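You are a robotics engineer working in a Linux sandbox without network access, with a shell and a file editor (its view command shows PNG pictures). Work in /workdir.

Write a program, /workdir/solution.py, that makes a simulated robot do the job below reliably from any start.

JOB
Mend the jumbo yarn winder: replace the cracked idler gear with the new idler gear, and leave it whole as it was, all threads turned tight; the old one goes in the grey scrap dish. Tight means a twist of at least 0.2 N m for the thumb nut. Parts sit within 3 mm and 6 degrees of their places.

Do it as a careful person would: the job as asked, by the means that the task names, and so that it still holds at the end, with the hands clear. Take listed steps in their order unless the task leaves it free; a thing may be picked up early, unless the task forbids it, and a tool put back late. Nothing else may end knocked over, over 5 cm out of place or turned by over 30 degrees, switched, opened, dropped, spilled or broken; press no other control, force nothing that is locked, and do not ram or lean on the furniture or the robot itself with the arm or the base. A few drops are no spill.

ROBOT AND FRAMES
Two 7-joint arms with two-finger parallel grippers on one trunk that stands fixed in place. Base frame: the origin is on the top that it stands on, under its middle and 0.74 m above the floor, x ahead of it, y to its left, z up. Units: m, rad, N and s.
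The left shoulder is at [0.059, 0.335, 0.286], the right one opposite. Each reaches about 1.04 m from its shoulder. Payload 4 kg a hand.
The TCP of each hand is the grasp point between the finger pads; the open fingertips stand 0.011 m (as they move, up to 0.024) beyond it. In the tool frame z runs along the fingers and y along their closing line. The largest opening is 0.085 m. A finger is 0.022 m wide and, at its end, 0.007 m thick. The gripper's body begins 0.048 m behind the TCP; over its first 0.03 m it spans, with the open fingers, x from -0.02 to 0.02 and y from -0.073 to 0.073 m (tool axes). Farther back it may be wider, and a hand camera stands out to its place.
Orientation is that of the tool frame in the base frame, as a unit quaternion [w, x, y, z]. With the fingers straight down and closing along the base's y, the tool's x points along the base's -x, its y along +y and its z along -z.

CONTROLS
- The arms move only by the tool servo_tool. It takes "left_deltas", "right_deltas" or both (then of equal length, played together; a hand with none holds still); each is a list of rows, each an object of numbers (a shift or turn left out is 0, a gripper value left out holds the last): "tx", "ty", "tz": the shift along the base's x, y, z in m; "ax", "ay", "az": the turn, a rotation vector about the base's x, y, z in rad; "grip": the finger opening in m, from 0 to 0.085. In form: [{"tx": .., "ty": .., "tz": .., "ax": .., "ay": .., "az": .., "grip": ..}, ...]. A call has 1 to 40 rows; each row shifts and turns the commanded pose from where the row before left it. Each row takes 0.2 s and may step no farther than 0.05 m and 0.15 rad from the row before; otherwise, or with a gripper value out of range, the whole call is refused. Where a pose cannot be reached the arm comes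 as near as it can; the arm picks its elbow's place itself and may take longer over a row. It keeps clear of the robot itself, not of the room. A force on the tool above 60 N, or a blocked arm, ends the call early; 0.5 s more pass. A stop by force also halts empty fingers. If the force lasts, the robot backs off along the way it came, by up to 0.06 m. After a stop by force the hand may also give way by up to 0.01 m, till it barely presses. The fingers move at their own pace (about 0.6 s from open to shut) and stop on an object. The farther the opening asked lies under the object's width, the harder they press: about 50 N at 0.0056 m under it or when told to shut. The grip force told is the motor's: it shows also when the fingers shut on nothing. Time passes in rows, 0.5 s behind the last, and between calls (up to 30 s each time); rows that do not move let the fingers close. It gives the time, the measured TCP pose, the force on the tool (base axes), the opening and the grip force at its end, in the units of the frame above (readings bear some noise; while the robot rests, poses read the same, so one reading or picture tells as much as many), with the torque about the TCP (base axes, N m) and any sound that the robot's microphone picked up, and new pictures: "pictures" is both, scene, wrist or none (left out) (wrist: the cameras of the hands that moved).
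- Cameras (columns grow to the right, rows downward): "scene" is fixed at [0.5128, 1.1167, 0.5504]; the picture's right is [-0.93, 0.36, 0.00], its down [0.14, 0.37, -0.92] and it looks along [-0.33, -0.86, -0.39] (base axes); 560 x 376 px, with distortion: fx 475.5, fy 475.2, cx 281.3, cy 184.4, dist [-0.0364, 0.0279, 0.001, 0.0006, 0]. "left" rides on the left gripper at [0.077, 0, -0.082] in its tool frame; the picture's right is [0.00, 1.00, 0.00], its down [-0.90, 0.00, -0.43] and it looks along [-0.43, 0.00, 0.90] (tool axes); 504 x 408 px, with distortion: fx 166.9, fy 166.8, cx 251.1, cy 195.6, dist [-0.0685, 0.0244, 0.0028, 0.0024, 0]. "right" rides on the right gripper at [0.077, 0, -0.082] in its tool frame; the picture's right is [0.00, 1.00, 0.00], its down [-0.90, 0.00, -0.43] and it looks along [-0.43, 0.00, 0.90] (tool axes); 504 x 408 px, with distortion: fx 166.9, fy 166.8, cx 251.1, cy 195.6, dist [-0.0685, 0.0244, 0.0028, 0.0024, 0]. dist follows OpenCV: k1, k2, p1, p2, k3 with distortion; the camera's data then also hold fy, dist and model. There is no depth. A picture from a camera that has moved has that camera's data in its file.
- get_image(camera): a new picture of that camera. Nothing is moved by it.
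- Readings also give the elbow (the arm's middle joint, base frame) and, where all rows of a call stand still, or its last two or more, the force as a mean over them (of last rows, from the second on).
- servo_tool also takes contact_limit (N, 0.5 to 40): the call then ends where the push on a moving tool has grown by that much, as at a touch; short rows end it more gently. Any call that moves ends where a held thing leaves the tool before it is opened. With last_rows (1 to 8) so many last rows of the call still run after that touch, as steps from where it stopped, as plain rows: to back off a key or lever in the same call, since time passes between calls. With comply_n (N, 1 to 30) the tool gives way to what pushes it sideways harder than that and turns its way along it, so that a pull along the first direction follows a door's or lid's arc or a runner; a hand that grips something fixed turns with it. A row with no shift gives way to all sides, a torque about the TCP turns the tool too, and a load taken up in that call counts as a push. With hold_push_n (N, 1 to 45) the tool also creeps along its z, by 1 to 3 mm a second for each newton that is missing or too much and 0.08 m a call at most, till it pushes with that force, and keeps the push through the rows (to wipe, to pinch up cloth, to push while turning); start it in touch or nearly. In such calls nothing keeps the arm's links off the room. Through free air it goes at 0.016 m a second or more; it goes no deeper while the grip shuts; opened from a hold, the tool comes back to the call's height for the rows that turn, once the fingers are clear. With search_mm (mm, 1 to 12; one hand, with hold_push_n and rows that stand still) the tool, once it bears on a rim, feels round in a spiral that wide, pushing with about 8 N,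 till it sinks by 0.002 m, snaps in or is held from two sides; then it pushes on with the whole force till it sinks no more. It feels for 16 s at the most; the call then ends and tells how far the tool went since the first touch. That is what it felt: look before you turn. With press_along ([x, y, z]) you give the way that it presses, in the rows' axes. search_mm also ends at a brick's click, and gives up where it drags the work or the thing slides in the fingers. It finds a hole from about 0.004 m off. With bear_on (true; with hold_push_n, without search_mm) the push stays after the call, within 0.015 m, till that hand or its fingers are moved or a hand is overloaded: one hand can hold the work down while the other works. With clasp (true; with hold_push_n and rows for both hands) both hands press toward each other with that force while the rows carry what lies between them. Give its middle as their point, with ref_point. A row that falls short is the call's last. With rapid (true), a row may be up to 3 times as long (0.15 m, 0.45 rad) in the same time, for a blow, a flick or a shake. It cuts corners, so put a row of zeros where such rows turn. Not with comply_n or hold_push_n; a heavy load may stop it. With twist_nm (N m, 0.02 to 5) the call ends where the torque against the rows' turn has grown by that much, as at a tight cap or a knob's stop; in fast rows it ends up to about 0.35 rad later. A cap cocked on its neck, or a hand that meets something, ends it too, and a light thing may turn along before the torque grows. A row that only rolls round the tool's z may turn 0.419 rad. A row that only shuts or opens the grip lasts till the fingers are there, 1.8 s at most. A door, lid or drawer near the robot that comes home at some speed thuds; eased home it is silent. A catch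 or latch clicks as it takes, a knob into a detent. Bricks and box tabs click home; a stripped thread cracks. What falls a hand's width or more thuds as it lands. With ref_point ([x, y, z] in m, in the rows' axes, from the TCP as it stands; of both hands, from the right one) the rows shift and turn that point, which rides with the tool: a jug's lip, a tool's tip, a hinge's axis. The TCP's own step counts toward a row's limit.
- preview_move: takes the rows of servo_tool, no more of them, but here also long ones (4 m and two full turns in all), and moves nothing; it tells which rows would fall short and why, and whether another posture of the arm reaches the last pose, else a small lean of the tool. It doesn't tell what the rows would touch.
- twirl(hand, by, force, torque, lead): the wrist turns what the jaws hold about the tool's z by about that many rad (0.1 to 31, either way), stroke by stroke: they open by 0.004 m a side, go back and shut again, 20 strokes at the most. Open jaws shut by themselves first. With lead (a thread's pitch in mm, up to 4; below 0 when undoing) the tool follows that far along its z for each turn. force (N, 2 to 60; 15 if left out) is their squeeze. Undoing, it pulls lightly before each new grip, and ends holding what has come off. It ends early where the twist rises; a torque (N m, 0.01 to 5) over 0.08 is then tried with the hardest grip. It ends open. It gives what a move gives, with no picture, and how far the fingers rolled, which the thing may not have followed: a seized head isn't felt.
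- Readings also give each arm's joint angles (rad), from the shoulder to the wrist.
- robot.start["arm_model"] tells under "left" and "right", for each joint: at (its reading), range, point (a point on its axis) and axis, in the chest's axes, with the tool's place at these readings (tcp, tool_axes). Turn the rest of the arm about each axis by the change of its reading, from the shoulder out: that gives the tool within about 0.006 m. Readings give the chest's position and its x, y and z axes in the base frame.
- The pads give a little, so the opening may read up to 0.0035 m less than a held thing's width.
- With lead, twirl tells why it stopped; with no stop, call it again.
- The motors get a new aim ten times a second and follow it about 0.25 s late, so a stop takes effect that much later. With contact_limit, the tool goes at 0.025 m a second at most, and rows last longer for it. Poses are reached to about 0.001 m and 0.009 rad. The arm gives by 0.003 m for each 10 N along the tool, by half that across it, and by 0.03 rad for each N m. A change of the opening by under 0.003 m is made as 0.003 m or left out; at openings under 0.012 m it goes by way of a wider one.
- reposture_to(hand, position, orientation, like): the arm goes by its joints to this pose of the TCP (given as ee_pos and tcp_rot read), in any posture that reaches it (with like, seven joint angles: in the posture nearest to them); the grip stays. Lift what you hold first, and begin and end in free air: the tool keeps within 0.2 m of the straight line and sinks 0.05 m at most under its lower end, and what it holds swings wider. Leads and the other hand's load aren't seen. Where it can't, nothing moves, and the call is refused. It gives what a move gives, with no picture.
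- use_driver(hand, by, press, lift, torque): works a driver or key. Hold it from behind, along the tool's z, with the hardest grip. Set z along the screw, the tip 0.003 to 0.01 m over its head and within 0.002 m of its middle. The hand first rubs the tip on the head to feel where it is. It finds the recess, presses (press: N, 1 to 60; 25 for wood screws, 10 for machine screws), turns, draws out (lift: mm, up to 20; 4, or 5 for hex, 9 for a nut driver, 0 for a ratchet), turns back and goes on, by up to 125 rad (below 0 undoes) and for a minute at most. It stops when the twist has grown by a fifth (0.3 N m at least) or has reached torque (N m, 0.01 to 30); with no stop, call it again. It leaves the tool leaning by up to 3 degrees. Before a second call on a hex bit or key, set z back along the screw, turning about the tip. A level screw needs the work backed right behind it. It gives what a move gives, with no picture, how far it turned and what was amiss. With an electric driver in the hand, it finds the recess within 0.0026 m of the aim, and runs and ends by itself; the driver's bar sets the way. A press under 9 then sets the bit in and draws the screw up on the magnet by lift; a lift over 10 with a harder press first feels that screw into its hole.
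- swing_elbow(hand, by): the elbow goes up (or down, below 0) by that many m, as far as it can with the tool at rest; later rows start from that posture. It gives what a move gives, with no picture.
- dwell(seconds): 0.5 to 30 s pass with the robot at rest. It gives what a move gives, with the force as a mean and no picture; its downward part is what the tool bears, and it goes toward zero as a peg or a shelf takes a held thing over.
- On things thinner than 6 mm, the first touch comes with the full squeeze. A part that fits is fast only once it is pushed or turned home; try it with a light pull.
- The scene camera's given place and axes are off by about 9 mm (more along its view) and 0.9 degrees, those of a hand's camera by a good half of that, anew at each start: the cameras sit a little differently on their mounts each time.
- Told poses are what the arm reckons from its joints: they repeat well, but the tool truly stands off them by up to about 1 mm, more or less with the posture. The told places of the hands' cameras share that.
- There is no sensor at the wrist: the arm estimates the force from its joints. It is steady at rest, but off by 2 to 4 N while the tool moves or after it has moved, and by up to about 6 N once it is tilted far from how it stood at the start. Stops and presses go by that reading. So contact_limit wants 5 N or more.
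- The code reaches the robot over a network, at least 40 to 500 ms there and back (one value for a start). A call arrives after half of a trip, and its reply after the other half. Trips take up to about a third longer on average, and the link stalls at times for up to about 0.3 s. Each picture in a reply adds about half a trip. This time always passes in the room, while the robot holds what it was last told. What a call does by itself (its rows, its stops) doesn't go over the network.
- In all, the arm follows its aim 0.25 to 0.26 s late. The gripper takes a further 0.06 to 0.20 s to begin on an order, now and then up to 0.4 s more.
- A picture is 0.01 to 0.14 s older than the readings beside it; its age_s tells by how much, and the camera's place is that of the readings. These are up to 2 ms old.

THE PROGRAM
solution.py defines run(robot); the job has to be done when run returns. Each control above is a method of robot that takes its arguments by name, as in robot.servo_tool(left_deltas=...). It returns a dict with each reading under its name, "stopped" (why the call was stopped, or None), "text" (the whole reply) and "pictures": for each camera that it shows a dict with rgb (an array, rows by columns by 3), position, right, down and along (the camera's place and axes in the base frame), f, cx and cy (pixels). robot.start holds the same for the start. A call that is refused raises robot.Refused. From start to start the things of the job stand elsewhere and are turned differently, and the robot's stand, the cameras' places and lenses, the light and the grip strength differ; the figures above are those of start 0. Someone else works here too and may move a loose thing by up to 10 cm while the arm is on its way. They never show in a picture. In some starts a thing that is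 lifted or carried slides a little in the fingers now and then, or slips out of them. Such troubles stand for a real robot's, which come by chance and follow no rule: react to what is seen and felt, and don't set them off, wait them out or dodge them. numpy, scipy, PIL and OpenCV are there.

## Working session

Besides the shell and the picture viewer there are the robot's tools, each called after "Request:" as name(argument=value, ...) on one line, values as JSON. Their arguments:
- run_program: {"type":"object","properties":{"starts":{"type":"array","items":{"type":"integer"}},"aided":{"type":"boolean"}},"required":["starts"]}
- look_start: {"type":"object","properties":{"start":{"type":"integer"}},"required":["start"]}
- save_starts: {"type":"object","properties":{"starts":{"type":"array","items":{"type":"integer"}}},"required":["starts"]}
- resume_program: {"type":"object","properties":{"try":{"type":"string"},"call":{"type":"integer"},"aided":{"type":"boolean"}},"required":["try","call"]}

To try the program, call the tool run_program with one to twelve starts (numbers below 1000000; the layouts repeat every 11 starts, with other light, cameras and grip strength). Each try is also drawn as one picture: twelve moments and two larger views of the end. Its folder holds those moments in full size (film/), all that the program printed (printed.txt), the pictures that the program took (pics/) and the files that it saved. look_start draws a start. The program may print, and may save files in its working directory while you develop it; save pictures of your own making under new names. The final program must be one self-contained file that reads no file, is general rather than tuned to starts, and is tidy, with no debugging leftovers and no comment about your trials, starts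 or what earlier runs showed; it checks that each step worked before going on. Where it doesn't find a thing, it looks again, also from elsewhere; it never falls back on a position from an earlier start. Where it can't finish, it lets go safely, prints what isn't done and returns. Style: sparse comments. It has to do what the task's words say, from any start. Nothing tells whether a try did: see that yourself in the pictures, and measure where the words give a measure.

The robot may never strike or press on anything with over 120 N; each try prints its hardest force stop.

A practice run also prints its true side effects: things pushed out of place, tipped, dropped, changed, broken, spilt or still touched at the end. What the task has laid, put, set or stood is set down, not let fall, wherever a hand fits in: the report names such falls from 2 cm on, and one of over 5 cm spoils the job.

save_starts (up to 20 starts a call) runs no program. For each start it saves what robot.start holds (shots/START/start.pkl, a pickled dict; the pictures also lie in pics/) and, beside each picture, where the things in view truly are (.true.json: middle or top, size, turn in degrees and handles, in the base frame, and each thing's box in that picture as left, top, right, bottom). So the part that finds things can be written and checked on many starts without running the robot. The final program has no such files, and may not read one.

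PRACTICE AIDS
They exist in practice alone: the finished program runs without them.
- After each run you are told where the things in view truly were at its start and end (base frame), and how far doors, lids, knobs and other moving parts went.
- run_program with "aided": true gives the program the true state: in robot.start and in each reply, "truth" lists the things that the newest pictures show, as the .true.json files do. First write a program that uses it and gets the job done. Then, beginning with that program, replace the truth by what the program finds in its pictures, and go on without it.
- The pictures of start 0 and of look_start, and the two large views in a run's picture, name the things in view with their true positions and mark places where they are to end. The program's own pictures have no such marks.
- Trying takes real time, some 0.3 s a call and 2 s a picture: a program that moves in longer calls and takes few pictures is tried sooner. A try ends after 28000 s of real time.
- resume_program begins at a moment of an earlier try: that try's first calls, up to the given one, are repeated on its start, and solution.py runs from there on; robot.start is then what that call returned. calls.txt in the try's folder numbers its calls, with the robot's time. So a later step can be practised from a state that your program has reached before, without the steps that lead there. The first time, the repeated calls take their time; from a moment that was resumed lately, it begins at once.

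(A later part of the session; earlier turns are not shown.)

```bash
cd /workdir && cat src/c_vision.py; cat dev/hooks.py; cat dev/build.sh
```

```text
# ---------------------------------------------------------------- pictures

def sample(image, uv, how=cv2.INTER_LINEAR):
    uv = np.asarray(uv, np.float32)
    rows = uv.reshape(-1, uv.shape[-2], 2)
    return cv2.remap(image, rows, None, how).reshape(uv.shape[:-1] + image.shape[2:])


class View:
    """A picture with its camera; mount is the shared correction of where that camera sits."""

    def __init__(self, picture, mount, blockers=()):
        axes = np.stack([picture['right'], picture['down'], picture['along']], 1)
        self.told = pose(picture['position'], Rotation.from_matrix(axes).as_rotvec())
        self.mount, self.blockers = mount, list(blockers)
        self.focal = np.array([picture['f'], picture['fy']])
        self.centre = np.array([picture['cx'], picture['cy']])
        self.dist = picture['dist']
        rgb = cv2.GaussianBlur(picture['rgb'].astype(np.float32), (0, 0), 0.7)
        self.size = np.array(rgb.shape[1::-1])
        r, g, b = cv2.split(rgb)
        light = (r + g + b) / 3
        bands = cv2.merge([light, 2 * (r - g), 1.5 * (b - g)])
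        level = cv2.GaussianBlur(light, (0, 0), 3)[..., None] + 40
        self.slopes = [cv2.Scharr(bands, -1, dx, 1 - dx) / 32 / level for dx in (1, 0)]
        log = np.log(rgb + 4)
        tone = np.dstack([log[..., 0] - log[..., 1], log[..., 2] - log[..., 1], log[..., 1]])
        green = (np.abs(tone[..., :2] - PAINTS['table'][0][:2]) < 0.13).all(-1)
        if green.sum() > 1000:
            tone += np.float32(PAINTS['table'][0] - np.median(tone[green], 0))
        self.tone = tone
        odds = {name: np.exp(-0.5 * (((tone - mean) / spread) ** 2).sum(-1)) / np.sqrt(np.prod(spread))
                for name, (mean, spread) in PAINTS.items()}
        total = sum(odds.values()) + 0.1
        self.paint = {name: np.float32(o / total) for name, o in odds.items()}
        self.paint['grey'] += self.paint['dark']
        self.paint['wood'] = np.maximum(self.paint['wood'], np.clip((r - 225) / 10, 0, 1))  # sunlight bleaches it
        self.paint['bare'] = np.float32((self.paint['table'] > 0.3) | (g > 240))
        self.paint['tinted'] = np.maximum(self.paint['table'], (np.abs(tone[..., :2] + (0.1, 0.38)) < 0.25).all(-1))
        self.paint['glare'] = cv2.dilate(cv2.erode(np.float32(g > 240), np.ones((19, 19))), np.ones((27, 27)))
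        self.hollow = np.clip((1 - (light + 2) / (np.float32(cv2.medianBlur(np.uint8(light), 11)) + 2)) / 0.3, 0, 1)

    def camera(self, nudge=np.zeros(6)):
        return self.told @ pose(*np.split(self.mount + nudge, 2))

    def project(self, points, camera=None):
        p = apply(inv(self.camera() if camera is None else camera), points)
        x, y = np.moveaxis(np.clip(p[..., :2] / np.maximum(p[..., 2:], 1e-3), -9, 9), -1, 0)
        k1, k2, p1, p2, k3 = self.dist
        r = x * x + y * y
        gain = 1 + r * (k1 + r * (k2 + r * k3))
        return np.stack([x * gain + 2 * p1 * x * y + p2 * (r + 2 * x * x),
                         y * gain + p1 * (r + 2 * y * y) + 2 * p2 * x * y], -1) * self.focal + self.centre

    def sees(self, points, others=(), margin=0.001):
        eye, uv = self.camera()[:3, 3], self.project(points)
        clear = ((uv > 4) & (uv < self.size - 5)).all(-1)
        for thing in self.blockers + list(others):
            back = inv(thing.T)
            hit, enter = thing.shape.crossings(apply(back, eye), apply(back, points[clear]), margin)
            clear[clear] = ~(hit & (enter < 1)).any(1)
        return clear

    def single_out(self, paint, things):
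        """Mark as 'new' what neither the table nor these things explain, and let that stand for the paint."""
        solids = [(apply(thing.T, points), own) for thing in things for points, own in thing.shape.solids]
        names, back = ['table', *sorted({own for _, own in solids})], inv(self.camera())
        drawn = np.zeros(self.tone.shape[:2], np.uint8)
        for points, own in sorted(solids, key=lambda solid: solid[0][:, 2].max()):
            if (apply(back, points)[:, 2] > 0.01).all():
                cv2.fillConvexPoly(drawn, cv2.convexHull(self.project(points).astype(np.int32)), names.index(own))
        known, alike = np.zeros((2, *drawn.shape), np.float32)
        plain = {'table': np.maximum(self.paint['table'], self.paint['bare'] * self.paint['glare']), 'plain': 1}
        for k in np.unique(drawn):
            near = cv2.dilate(np.uint8(drawn == k), np.ones((5, 5)))
            off = (((self.tone - np.median(self.tone[drawn == k], 0)) / (0.2, 0.3, 1.0)) ** 2).sum(-1)
            known = np.maximum(known, np.float32(near * plain.get(names[k], np.clip(1.5 - off / 2, 0, 1))))
            alike += near * (names[k] == paint)
        own = np.clip(2 * self.paint[paint] - 0.4, 0, 1)
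        self.paint['new'], self.paint[paint] = np.maximum(1 - known, own - alike), np.maximum(1 - known, own)

    def outline(self, shape, T, others=(), spacing=2.5):
        """The rim points of a shape that should show as edges: points (its frame), normals (picture), paints."""
        eye = self.camera()[:3, 3]
        pixel = norm(T[:3, 3] - eye) / self.focal[0]
        points, out, owner = shape.silhouette(apply(inv(T), eye), spacing * pixel)
        world, paints = apply(T, points), shape.paints[owner]
        keep = self.sees(world) & (paints != 'plain')
        for other, place in [(shape, T)] + [(t.shape, t.T) for t in others]:
            back, k = inv(place), np.flatnonzero(keep)
            hit, enter = other.crossings(apply(back, eye), apply(back, world[k]), 0.0008)
            hides = (1 - enter) * norm(world[k] - eye, axis=1)[:, None] > 0.002
            if place is T:
                hides |= shape.paints == paints[k, None]
                hides[np.arange(len(k)), owner[k]] = False
            keep[k] = ~(hit & hides).any(1)
        points, out, world = points[keep], out[keep] @ T[:3, :3].T, world[keep]
        uv = self.project(world)
        along = unit(self.project(world + 1e-4 * np.cross(out, unit(world - eye))) - uv)
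        normal = along[:, ::-1] * (1, -1)
        normal *= np.sign(((self.project(world + 1e-4 * out) - uv) * normal).sum(1))[:, None]
        return points, normal, paints[keep]

    def edges(self, uv, normal, paints, gap=2.0):
        """At uv (..., n, 2): the slope across each rim, and how far its paint lies inside and not outside."""
        slope = sum(sample(s, uv, cv2.INTER_CUBIC) * normal[:, k, None] for k, s in enumerate(self.slopes))
        step = np.zeros(uv.shape[:-1])
        for name in set(paints):
            k = paints == name
            inside, outside = (sample(self.paint[name], uv[..., k, :] + s * normal[k]) for s in (-gap, gap))
            step[..., k] = inside - outside
        return norm(slope, axis=-1), step

    def match(self, thing, others, reach):
        points, normal, paints = self.outline(thing.shape, thing.T, others)
        if len(points) < 5:
            return None
        uv = self.project(apply(thing.T, points))
        offsets = np.arange(-reach - 0.5, reach + 0.6, 0.5)
        slope, step = self.edges(uv + offsets[:, None, None] * normal, normal, paints)
        peak = (slope[1:-1] >= slope[:-2]) & (slope[1:-1] > slope[2:])
        worth = (slope / (slope + 0.04) * (0.3 + 0.7 * np.maximum(step, 0)))[1:-1] * peak
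        best = (worth * np.exp(-0.5 * (offsets[1:-1, None] / reach) ** 2)).argmax(0)
        k = np.arange(len(points))
        a, b, c = (slope[best + j, k] for j in range(3))
        offset = offsets[best + 1] + 0.25 * np.clip((a - c) / np.minimum(a - 2 * b + c, -1e-9), -1, 1)
        return points, uv + offset[:, None] * normal, normal, worth[best, k]


def fit(things, views, slack, others=(), reaches=(4, 3, 2, 1.5), frame=None, calibrate=False):
    """Move things as one (and the camera's mount) till their rims lie on edges; gives the share of rim that does.

    slack is how far they are expected to be off, along and about the axes of frame."""
    frame = things[0].T if frame is None else frame
    local = [inv(frame) @ thing.T for thing in things]
    slack = np.r_[slack, MOUNT_SLACK * calibrate]
    free, x, share = np.flatnonzero(slack), np.zeros(12), 0.0
    mount = views[0].mount

    def misses(x):
        T = frame @ pose(x[:3], x[3:6])
        return np.concatenate([((view.project(apply(T @ own, points), view.camera(x[6:])) - edge) * normal).sum(1)
                               for view, own, points, edge, normal, _ in found])

    for reach in reaches:
        found = [(view, own, *match) for view in views for thing, own in zip(things, local)
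                 if (match := view.match(thing, [t for t in (*things, *others) if t is not thing], reach))]
        if not found:
            return 0.0
        worth = np.concatenate([match[-1] for match in found])
        slopes = np.stack([(misses(x + 1e-5 * np.eye(12)[k]) - misses(x)) / 1e-5 for k in free], 1)
        for scale in (1.0, 0.6, 0.4, 0.3):
            miss = misses(x)
            weight = worth / (1 + (miss / (scale * reach)) ** 2) ** 2
            prior = (x + np.r_[np.zeros(6), mount])[free] / slack[free] ** 2
            x[free] -= np.linalg.solve(slopes.T * weight @ slopes + np.diag(slack[free] ** -2),
                                       slopes.T @ (weight * miss) + prior)
        share = np.mean(np.minimum(worth / 0.3, 1) * (np.abs(misses(x)) < 1))
        for thing, own in zip(things, local):
            thing.T = frame @ pose(x[:3], x[3:6]) @ own
        mount += x[6:]
        x[6:] = 0
    return share


def cells(x0, x1, y0, y1, pitch):
    return np.stack(np.meshgrid(np.arange(x0, x1, pitch), np.arange(y0, y1, pitch), [0.0], indexing='ij'), -1)[:, :, 0]


def painted(views, paint, points, others=()):
    """Per view and point: how much the picture shows that paint there, or nan where it doesn't show the point."""
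    line = points.reshape(-1, 3)
    maps = [np.where(view.sees(line, others).reshape(points.shape[:2]),
                     sample(view.paint[paint], view.project(points)), np.nan) for view in views]
    return np.array(maps)


def patches(views, paint, radius, heights, centre, span, others=()):
    """The places at these heights where a patch of that paint and size is seen, the plainest first."""
    pitch = max(radius / 5, 0.004)
    grid, worths = cells(centre[0] - span, centre[0] + span, centre[1] - span, centre[1] + span, pitch), []
    for height in heights:
        maps = painted(views, paint, grid + height * UP, others)
        mean = np.nansum(maps, 0) / (np.isfinite(maps).sum(0) + 0.5)
        worths.append(np.subtract(*(cv2.GaussianBlur(mean, (0, 0), blur * radius / pitch) for blur in (0.6, 1.5))))
    worth, grid[..., 2] = np.max(worths, 0), np.array(heights)[np.argmax(worths, 0)]
    peaks = (worth >= cv2.dilate(worth, np.ones((7, 7)))) & (worth > 0.02)
    return grid[peaks][np.argsort(-worth[peaks])]


def ranked(shape, views, guesses, shifts, others, gap):
    """Each guessed pose at its best shift, with how well its rims match there; the best first."""
    found = []
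    for T in guesses:
        total, count = np.zeros(len(shifts)), 10.0
        for view in views:
            points, normal, paints = view.outline(shape, T, others, spacing=1.5 * gap)
            if len(points) > 4:
                uv = view.project(apply(T, points) + shifts[:, None])
                slope, step = view.edges(uv, normal, paints, gap)
                total += (0.7 * step + 0.3 * slope / (slope + 0.04)).sum(1)
                count += len(points)
        found.append((total.max() / count, pose(shifts[total.argmax()]) @ T))
    return sorted(found, key=lambda option: -option[0])


def search(shape, views, guesses, others=(), span=0.012, gap=2.0):
    """The best of the guessed poses, each shifted about on the table, and how well its rims match."""
    shifts = cells(-span, span * 1.01, -span, span * 1.01, span / 4).reshape(-1, 3)
    return best_of([(0.0, None), *ranked(shape, views, guesses, shifts, others, gap)])


def turns(spot, folds, step, rest=np.eye(4)):
    return [flat(*spot[:2], 0, yaw) @ rest for yaw in np.arange(0, 2 * np.pi / folds - 1e-6, step)]


def cube(span, count):
    return np.stack(np.meshgrid(*[np.linspace(-span, span, count)] * 3), -1).reshape(-1, 3)


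def tumbles(count):
    """Turns spread evenly over all the ways to lie."""
    k = np.arange(count) + 0.5
    angles = np.stack([2.399963 * k, np.arccos(1 - 2 * k / count), 2.602581 * k], 1)
    return [pose(turn=turn) for turn in Rotation.from_euler('ZYZ', angles).as_rotvec()]


def likeness(part, views, others):
    """What speaks for a part's pose besides its rims: it shows there, rests on something, and its bore is dark."""
    points = apply(part.T, part.cloud)
    gap = min(points[:, 2].min(), *(thing.shape.distance(apply(inv(thing.T), points)) for thing in others))
    shown = painted(views, part.paint, points[None], others)
    dark = []
    for view in views if part.folds > 1 else ():
        for z, out in ((0.0, -0.002), (part.height, 0.002)):
            if view.sees(apply(part.T, [(0, 0, z + out)]), [part, *others])[0]:
                dark += list(sample(view.hollow, view.project(apply(part.T, [(0, 0, z)]))))
    is_twin = any(norm(thing.centre() - part.centre()) < 0.01 for thing in others if thing.shape is part.shape)
    return (0.15 * np.mean(dark or 0) - 30 * max(0, abs(gap) - 0.0015) - is_twin
            - max(0, 0.65 - np.nansum(shown) / (np.isfinite(shown).sum() + 0.2 * len(points))))


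def any_pose(part, views, spot, others):
    """The pose, however tilted, in which a part near that spot suits the pictures best, after how well it does."""
    def about(point, turns):
        return [pose(point) @ T @ pose(-part.middle) for T in turns]

    def refined(guesses, slack=ANY_WAY, bonus=0.0):
        trial = part.at(ranked(part.shape, views, guesses, cube(gap * pixel, 5), (), 2.0)[0][1])
        share = fit([trial], views, slack, others, (gap + 1, gap, 3, 2, 1.5), trial.T @ pose(part.middle))
        return share + likeness(trial, views, others) + bonus, trial.T

    pixel = np.mean([norm(spot - view.told[:3, 3]) / view.focal[0] for view in views])
    gap, axis = max(2.0, part.size / 10 / pixel), part.waists[0][0]
    spins = [axis @ T @ inv(axis) for T in turns((0, 0), part.folds, 1 / part.folds if part.is_round else 7)]
    over = axis @ UPSIDE_DOWN @ inv(axis)
    guesses = about(spot, tumbles(200 if part.is_round else 800))
    starts = ranked(part.rough, views, guesses, cube(0.004 + 0.35 * part.size, 7), (), gap)[:8]
    best = best_of(refined([T @ spin for spin in spins]) for _, T in starts)
    levels = [about(apply(best[1], part.middle), turns((0, 0), part.folds, part.fine_turn, side))
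              for side in (np.eye(4), UPSIDE_DOWN)]
    score, T = best_of([best, refined([best[1] @ over @ spin for spin in spins]),
                        *(refined(guesses, LEVEL, 0.1) for guesses in levels)])
    return score, T @ over if not part.is_round and tilt_of(T) > np.pi / 2 else T


# ======== dev hooks
import pickle, sys, traceback, time as _time
cv2.setNumThreads(1)
D = dict(n=0, depth=0, t=0.0, truth=[], job=None, calls=0, reply=None)
_log = open('log.txt', 'w')
def L(*a):
    _log.write('%6.1f c%d %s%s\n' % (D['t'], D['calls'], '  ' * D['depth'], ' '.join(str(x) for x in a))); _log.flush()
def P(T):
    if T is None: return 'None'
    up = T[2, 2] > 0
    return '(%.1f %.1f %.1f y%.1f t%.1f)' % (*(T[:3, 3] * 1e3), np.degrees(yaw_of(T) if up else tool_yaw(T)), np.degrees(tilt_of(T if up else T @ UPSIDE_DOWN)))
def S(x):
    if isinstance(x, Thing): return x.name
    if isinstance(x, np.ndarray) and x.shape == (4, 4): return P(x)
    if isinstance(x, np.ndarray): return str(x.round(4))
    if isinstance(x, View): return 'v%s' % getattr(x, 'n', '')
    if isinstance(x, (list, tuple)): return '[' + ','.join(S(y) for y in x[:5]) + (',..' if len(x) > 5 else '') + ']'
    if isinstance(x, float): return '%.4g' % x
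    if callable(x): return x.__name__
    return str(x)
class Spy:
    def __init__(s, r): s.r = r; s.start = r.start; s.Refused = r.Refused
    def __getattr__(s, name):
        def call(**k):
            rep = getattr(s.r, name)(**k); D['calls'] += 1; D['t'] = rep.get('time', D['t'])
            if rep.get('truth'): D['truth'] = rep['truth']
            if name == 'get_image': D['pic'] = rep
            else:
                D['reply'] = rep
                h = k.get('hand') or ('left' if 'left_deltas' in k else 'right')
                T = pose(rep[h + '_ee_pos'], Rotation.from_quat(np.roll(rep[h + '_tcp_rot'], -1)).as_rotvec())
                txt = ' | '.join(l for l in rep['text'].split('\n') if not l.startswith(('left_', 'right_', 'chest', 'time', 'picture')) and 'joints allow' not in l)
                rows = k.get(h + '_deltas', [])
                L('.', name[:5], len(rows), {a: b for a, b in k.items() if not a.endswith('deltas') and a != 'hand'} or '', P(T), 'w%.1f' % (1e3 * rep[h + '_gripper_width']), 'g%.0f' % rep[h + '_grip_force'], 'F', rep[h + '_ft_force'], 'Tz', rep[h + '_wrist_torque'][2], 'q', np.round(rep[h + '_joint angles'], 2).tolist(), 'ez%.2f' % rep[h + '_elbow'][2], txt)
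            return rep
        return call
SEEN = set()
_look = Arm.look
def look(self):
    v = _look(self); v.n = D['n']; D['n'] += 1; j = D['job']
    pickle.dump(dict(pic=D['pic']['pictures'][self.hand], tool=v.tool, w=self.opening, mount=self.mount.copy(), truth=D['pic'].get('truth'), t=D['t'],
                     things=[(t.name, t.T, getattr(t, 'seated', None)) for t in j.things()], held=j.held and j.held.name, hold=j.hold), open('v%03d.pkl' % v.n, 'wb'))
    L('look', v.n, P(v.tool))
    for t in j.things():
        c = [x for x in D['pic'].get('truth') or [] if x['name'] == NAMES.get(t.name) and 'centre' in x]
        if not c: continue
        T = v.tool @ j.hold if t is j.held and j.hold is not None else t.T
        m = apply(T, (t.shape.corners.max(0) + t.shape.corners.min(0)) / 2)
        x = min(c, key=lambda x: norm(m - x['centre'])); d = (x['centre'] - m) * 1e3
        if t.name == 'thumb nut' and len(c) == 1 and min(j.nuts, key=lambda n: norm(n.T[:3, 3] - x['centre'])) is not t: continue
        key = (id(t), tuple((d / 3).round()))
        if t.name not in ('crank', 'spindle') and (norm(d) > (2.5 if t is j.held else 5) or abs(x['tilt'] - np.degrees(tilt_of(T))) > 3) and key not in SEEN:
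            SEEN.add(key); L('# OFF', t.name, 'held' if t is j.held else '', d.round(1), 'tool', (d @ v.tool[:3, :3]).round(1), 'tilt', x['tilt'], 'believed %.0f' % np.degrees(tilt_of(T)), 'v%d' % v.n)
    return v
Arm.look = look
NAMES = {'winding head': 'winding head', 'thumb nut': 'thumb nut', 'gear bridge': 'gear bridge', 'cracked gear': 'cracked idler gear', 'new gear': 'idler gear', 'scrap dish': 'grey scrap dish', 'crank': 'crank wheel', 'spindle': 'spindle gear'}
def TR(t):
    c = [x for x in D['truth'] if x['name'] == NAMES.get(t.name) and 'centre' in x]
    if not c or t.T is None: return ''
    m = apply(t.T, (t.shape.corners.max(0) + t.shape.corners.min(0)) / 2)
    x = min(c, key=lambda x: norm(m - x['centre']))
    return 'TRUE d=%s y%.0f t%.0f' % (((m - x['centre']) * 1e3).round(1), x['yaw'], x['tilt'])
_fit = fit
def fit(things, views, *a, **k):
    b = P(things[0].T); r = _fit(things, views, *a, **k)
    if not D.get('quiet'): L('fit', things[0].name, S(views), b, '->', P(things[0].T), 'share %.2f' % r, TR(things[0]), 'mount %s' % (views[0].mount * 1e3).round(1) if k.get('calibrate') else '')
    return r
_search = search
def search(*a, **k):
    r = _search(*a, **k); L('search', len(a[2]), '%.2f' % r[0], P(r[1])); return r
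_any = any_pose
def any_pose(part, views, spot, others):
    D['quiet'] = 1; r = _any(part, views, spot, others); D['quiet'] = 0
    L('# any_pose', part.name, S(views), S(spot), '%.2f' % r[0], S(apply(r[1], part.middle)), 'tilt %.0f' % np.degrees(tilt_of(r[1])), TR(part.at(r[1]))); return r
_path = Job.path
def path(self, goal, grip):
    p = _path(self, goal, grip)
    if self.held:
        c = np.array([(T @ self.hold)[:3, 3] for T in p]); L('# carry', self.held.name, 'len %.0f top %.0f rows %d' % (1e3 * norm(np.diff(c, axis=0), axis=1).sum(), 1e3 * c[:, 2].max(), len(p)))
    return p
Job.path = path
def trace(name, f):
    def g(self, *a, **k):
        L('>', name, *[S(x) for x in a], k or ''); D['depth'] += 1
        if name == 'attempt': save(self)
        try: r = f(self, *a, **k)
        except BaseException as e: L('!!', name, repr(e)); raise
        finally: D['depth'] -= 1
        if r is not None: L('<', name, S(r), ('hold ' + S((self.hold[:3, 3] * 1e3).round(1)) + S(np.degrees(rotvec(self.hold @ UPSIDE_DOWN @ flat(yaw=-yaw_of(self.hold @ UPSIDE_DOWN))).round(1)))) if name == 'sight' and self.held else '')
        if name == 'plan_rescue': L('# plan lean %.0f pitch %.0f width %.0f land %.0f strain %.1f' % (np.degrees(lean_of(a[0].T @ r[0])), np.degrees(lean_of(r[0])), r[1] * 1e3, np.degrees(tilt_of(landing(a[0], r[0], hand_cloud(r[1]))[1])), self.arm.strain(a[0].T @ r[0])))
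        if name == 'sight' and self.slid: L('# slid')
        return r
    g.__name__ = name
    return g
def state(j):
    ts = (j.frame, j.crank, j.spindle, j.dish, *j.parts)
    return dict(top=np.packbits(j.bench.top), clutter=np.float16(j.bench.clutter), things=[(t.T, t.seated, getattr(t, 'seat', None)) for t in ts], hand=j.arm and j.arm.hand, mount=j.arm and j.arm.mount, step=D['step'], calls=D['calls'], see=__import__('zlib').compress(np.uint8(j.bench.see_through.clip(0, 2)).tobytes()), scrapped=j.scrapped, tight=[n in j.tight for n in j.nuts], flags=(j.surveyed, j.measured), lost=j.lost and j.parts.index(j.lost), held=bool(j.held))
def save(j):
    pickle.dump(state(j), open('ck%02d.pkl' % D['step'], 'wb')); L('# step', D['step'], 'call', D['calls']); D['step'] += 1
D['step'] = 0
for _n, _f in list(vars(Job).items()):
    if callable(_f) and _n not in ('__init__', 'things', 'move', 'grasps', 'steps_left', 'ways', 'work', 'travel', 'over_stud', 'lifts', 'path', 'suits_seat', 'seen_at', 'is_scrapped', 'fit_held', 'lookouts', 'lose'): setattr(Job, _n, trace(_n, _f))
_init = Job.__init__
def init(self, robot): D['job'] = self; _init(self, robot)
Job.__init__ = init
_run = run
def run(robot):
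    pickle.dump(robot.start, open('start.pkl', 'wb'))
    try: _run(Spy(robot))
    finally: L('end', traceback.format_exc()); print('t', D['t'], 'looks', D['n'])
#!/bin/bash
cd /workdir; cat src/[a-z]_*.py > solution.py
[ "$1" = clean ] || cat dev/hooks.py >> solution.py
[ -f "$1" ] && cat "$1" >> solution.py
python3 -m py_compile solution.py; rm -rf __pycache__
```

```bash
cd /workdir && ls runs/056_start2001 runs/056_start2001/pics runs/056_start2002/pics; cat runs/056_start2001/calls.txt; cat dev/sheet.py; cat dev/t3.py; cat dev/vz.py
```

```text
runs/056_start2001:
calls.txt
film
film.png
pics
printed.txt
solution.py

runs/056_start2001/pics:
000_left.json
000_left.png
000_right.json
000_right.png
000_scene.json
000_scene.png
005_left.json
005_left.png
006_right.json
006_right.png
016_right.json
016_right.png
020_right.json
020_right.png
024_right.json
024_right.png
028_right.json
028_right.png

runs/056_start2002/pics:
000_left.json
000_left.png
000_right.json
000_right.png
000_scene.json
000_scene.png
005_left.json
005_left.png
006_right.json
006_right.png
010_left.json
010_left.png
011_right.json
011_right.png
019_left.json
019_left.png
023_left.json
023_left.png
027_left.json
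027_left.png
030_left.json
030_left.png
1 8.6 s servo_tool
2 14.9 s servo_tool
3 15.1 s get_image
4 15.5 s get_image
5 21.4 s servo_tool
6 25.0 s servo_tool
7 28.6 s servo_tool
8 32.1 s servo_tool
9 35.6 s servo_tool
10 38.4 s servo_tool
11 38.6 s get_image
12 42.3 s servo_tool
13 43.6 s servo_tool
14 43.8 s get_image
15 47.8 s servo_tool
16 49.2 s servo_tool
17 49.4 s get_image
18 53.1 s servo_tool
19 54.4 s servo_tool
20 54.6 s get_image
import sys,glob,cv2,numpy as np
run,t0,t1=sys.argv[1],float(sys.argv[2]),float(sys.argv[3]); step=int(sys.argv[4]) if len(sys.argv)>4 else 1; sc=float(sys.argv[5]) if len(sys.argv)>5 else .6
fs=[f for f in sorted(glob.glob('runs/%s/pics/*.png'%run),key=lambda f:int(f.split('/')[-1].split('_')[0])) if '/000_' not in f]
cs=[l.split() for l in open('runs/%s/calls.txt'%run) if 'get_image' in l]
ims=[]
for f,c in zip(fs,cs):
    if t0<=float(c[1])<=t1:
        im=cv2.resize(cv2.imread(f)[:330],None,fx=sc,fy=sc,interpolation=cv2.INTER_AREA); cv2.putText(im,'c%s %s'%(c[0],c[1]),(3,14),0,.5,(0,255,255),1); ims.append(im)
ims=ims[::step]; n=int(1560/ims[0].shape[1])
while len(ims)%n: ims.append(ims[0]*0)
cv2.imwrite('/tmp/m.png',np.vstack([np.hstack(ims[i:i+n]) for i in range(0,len(ims),n)]))
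from vz import *
import json
from PIL import Image
st=pickle.load(open('runs/047_start1001/start.pkl','rb')); ck=pickle.load(open('runs/047_start1001/ck01.pkl','rb'))
class R:
    start=st; Refused=Exception
    def get_image(s,camera):
        p=json.load(open(s.f+'.json')); p['rgb']=np.array(Image.open(s.f+'.png').convert('RGB')); s.p=p; return {'pictures':{camera:p}}
r=R(); j=Job(r); j.arm=j.arms[0]; j.arm.mount[:]=ck['mount']
for t,(T,s,_) in zip((j.frame,j.crank,j.spindle,j.dish,*j.parts),ck['things']): t.T,t.seated=T,s
ims=[]
r.f='runs/046_start1001/pics/034_left'; j.arm.opening=.0324; v=j.arm.look(); j.take_hold(j.head,inv(v.tool)@j.head.T); h0=j.hold
for f in ['runs/046_start1001/pics/034_left']+[sorted(glob.glob('runs/%s_start1001/pics/*left.png'%k))[-1][:-4] for k in ('052','048','050')]+['runs/046_start1001/pics/045_left','runs/046_start1001/pics/049_left']:
    r.f=f; j.hold=h0; j.arm.opening=.03 if '034' not in f else .0324; t=time.time(); v=j.sight(); v.rgb=r.p['rgb']
    d=inv(PADS)@j.hold@inv(h0)@PADS
    print(f,'%.1fs'%(time.time()-t),(d[:3,3]*1e3).round(1),np.degrees(rotvec(d)).round(1),'share %.2f'%j.fit_held(v,j.hold)[1], (j.head.T[:3,3]*1e3).round(1))
    ims.append(overlay(v,[j.head],sc=1.4,crop=(110,20,400,360)))
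grid(ims,3)
import pickle,sys,time,glob,os
sys.path.insert(0,'/workdir/dev')
for f in sorted(glob.glob('/workdir/src/[a-z]_*.py')): exec(compile(open(f).read(),f,'exec'))
def toolT(p,q): return pose(p,Rotation.from_quat(np.roll(q,-1)).as_rotvec())
def startviews(s):
    d=pickle.load(open(f'/workdir/shots/{s}/start.pkl','rb')); V={}
    for c,p in d['pictures'].items():
        V[c]=View(p,np.zeros(6),[] if c=='scene' else [Thing('g',gripper(.085),toolT(d[c+'_ee_pos'],d[c+'_tcp_rot']))]); V[c].rgb=p['rgb']
    return d,V
def loadv(f,mount):
    d=pickle.load(open('/workdir/runs/'+f+'.pkl','rb')); T=np.eye(4); T[:3,:3]=d['R']; T[:3,3]=d['p']
    v=View(d['pic'],mount,[Thing('g',gripper(d['w']),T)]); v.rgb=d['pic']['rgb']; v.tool=T; v.name=f; v.truth=d['truth']; return v
def overlay(v,things,others=(),sc=3,crop=None,hand=False,around=None,label=None):
    im=cv2.resize(v.rgb[:,:,::-1],None,fx=sc,fy=sc,interpolation=cv2.INTER_CUBIC)
    def dot(uv,c):
        for p in uv:
            if np.abs(p).max()<2000: cv2.circle(im,tuple(np.round(((p+.5)*sc-.5)*16).astype(int).tolist()),14,c,-1,cv2.LINE_AA,4)
    for t in things:
        P,n,_=v.outline(t.shape,t.T,[o for o in list(things)+list(others) if o is not t])
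        if len(P): dot(v.project(apply(t.T,P)),(255,0,255))
    for b in v.blockers if hand else []:
        P,_,_=b.shape.silhouette(apply(inv(b.T),v.camera()[:3,3]),.002); dot(v.project(apply(b.T,P)),(255,255,0))
    if around:
        c=v.project(apply(things[0].T,things[0].shape.corners.mean(0))); c=np.clip(c,around,v.size-around).astype(int); crop=(c[0]-around,c[1]-around,c[0]+around,c[1]+around)
    if crop: im=im[int(crop[1]*sc):int(crop[3]*sc),int(crop[0]*sc):int(crop[2]*sc)].copy()
    if label: cv2.putText(im,label,(3,13),0,.45,(0,255,255),1)
    return im
def grid(ims,cols,out='/tmp/m.png'):
    h=max(i.shape[0] for i in ims); w=max(i.shape[1] for i in ims)
    ims=[cv2.copyMakeBorder(i,0,h-i.shape[0],0,w-i.shape[1],0) for i in ims]
    while len(ims)%cols: ims.append(ims[0]*0)
    cv2.imwrite(out,np.vstack([np.hstack(ims[i:i+cols]) for i in range(0,len(ims),cols)]))
PARTS={p.name:p for p in (winding_head(),thumb_nut(flat()),gear_bridge(),idler_gear('cracked gear','yellow'),idler_gear('new gear','green'))}
OLD_GEAR,NEW_GEAR=PARTS['cracked gear'].shape,PARTS['new gear'].shape
NAMES={'cracked gear':'cracked idler gear','new gear':'idler gear'}
ALL={'frame':FRAME,'crank':CRANK,'spindle':SPINDLE,'scrap dish':DISH,'winding head':HEAD,'thumb nut':NUT,'gear bridge':BRIDGE,'cracked gear':OLD_GEAR,'new gear':NEW_GEAR}
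def lastmount(run):
    return pickle.load(open(sorted(glob.glob('/workdir/runs/%s/v*.pkl'%run))[-1],'rb'))['mount']
def lv(run,n,mount=None):
    d=pickle.load(open('/workdir/runs/%s/v%03d.pkl'%(run,n),'rb'))
    v=View(d['pic'],lastmount(run) if mount is None else mount,[Thing('g',gripper(d['w']),d['tool'])]); v.rgb=d['pic']['rgb']; v.tool=d['tool']; v.truth=d['truth']; v.d=d
    v.things=[Thing(t[0],ALL[t[0]],t[1]) for t in d['things']]; v.name='%s/%d'%(run[4:],n)
    return v
def true_of(v,name,near):
    c=[x for x in v.truth if x['name']==name and 'centre' in x]
    return min(c,key=lambda x:norm(np.array(x['centre'])-near)) if c else None
```

```bash
cd /workdir && grep -H "fit frame.*mount" runs/0[345]*/log.txt | awk '{for(i=1;i<=NF;i++) if($i=="share") print $(i+1), $1, $2}' | sort -n | head -30
```

```text
0.73 runs/032_start141/log.txt: 51.5
0.76 runs/042_start401/log.txt: 43.2
0.77 runs/032_start141/log.txt: 201.5
0.77 runs/042_start401/log.txt: 63.8
0.77 runs/044_start422/log.txt: 151.4
0.78 runs/037_start141/log.txt: 122.8
0.78 runs/037_start141/log.txt: 46.1
0.78 runs/042_start405/log.txt: 48.2
0.78 runs/042_start405/log.txt: 99.4
0.78 runs/044_start422/log.txt: 50.6
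0.79 runs/042_start405/log.txt: 29.5
0.80 runs/042_start401/log.txt: 108.9
0.81 runs/044_start422/log.txt: 202.9
0.86 runs/037_start212/log.txt: 26.9
0.86 runs/037_start216/log.txt: 94.6
0.86 runs/042_start408/log.txt: 106.0
0.86 runs/043_start419/log.txt: 111.3
0.86 runs/055_start510/log.txt: 47.0
0.86 runs/055_start510/log.txt: 96.5
0.87 runs/032_start137/log.txt: 115.5
0.87 runs/037_start200/log.txt: 95.5
0.87 runs/037_start212/log.txt: 103.9
0.87 runs/040_start200/log.txt: 99.6
0.87 runs/040_start212/log.txt: 27.1
0.87 runs/040_start212/log.txt: 47.8
0.87 runs/042_start402/log.txt: 103.1
0.87 runs/042_start411/log.txt: 48.0
0.87 runs/043_start419/log.txt: 52.8
0.87 runs/044_start429/log.txt: 47.2
0.87 runs/055_start503/log.txt: 118.4
```

```bash
cd /workdir && cat > /tmp/s.py <<'E'
import sys,glob,cv2,numpy as np
ims=[]
for run in sys.argv[1:]:
    for f in sorted(glob.glob('runs/%s/pics/*.png'%run)):
        im=cv2.resize(cv2.imread(f),(390,315),interpolation=cv2.INTER_AREA); cv2.putText(im,f.split('/')[-1],(3,14),0,.5,(0,255,255),1); ims.append(im)
while len(ims)%4: ims.append(ims[0]*0)
cv2.imwrite('/tmp/m.png',np.vstack([np.hstack(ims[i:i+4]) for i in range(0,len(ims),4)]))
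E
python3 /tmp/s.py 056_start2001; cp /tmp/m.png /tmp/m1.png; python3 /tmp/s.py 056_start2002
```

```text
(no output)
```

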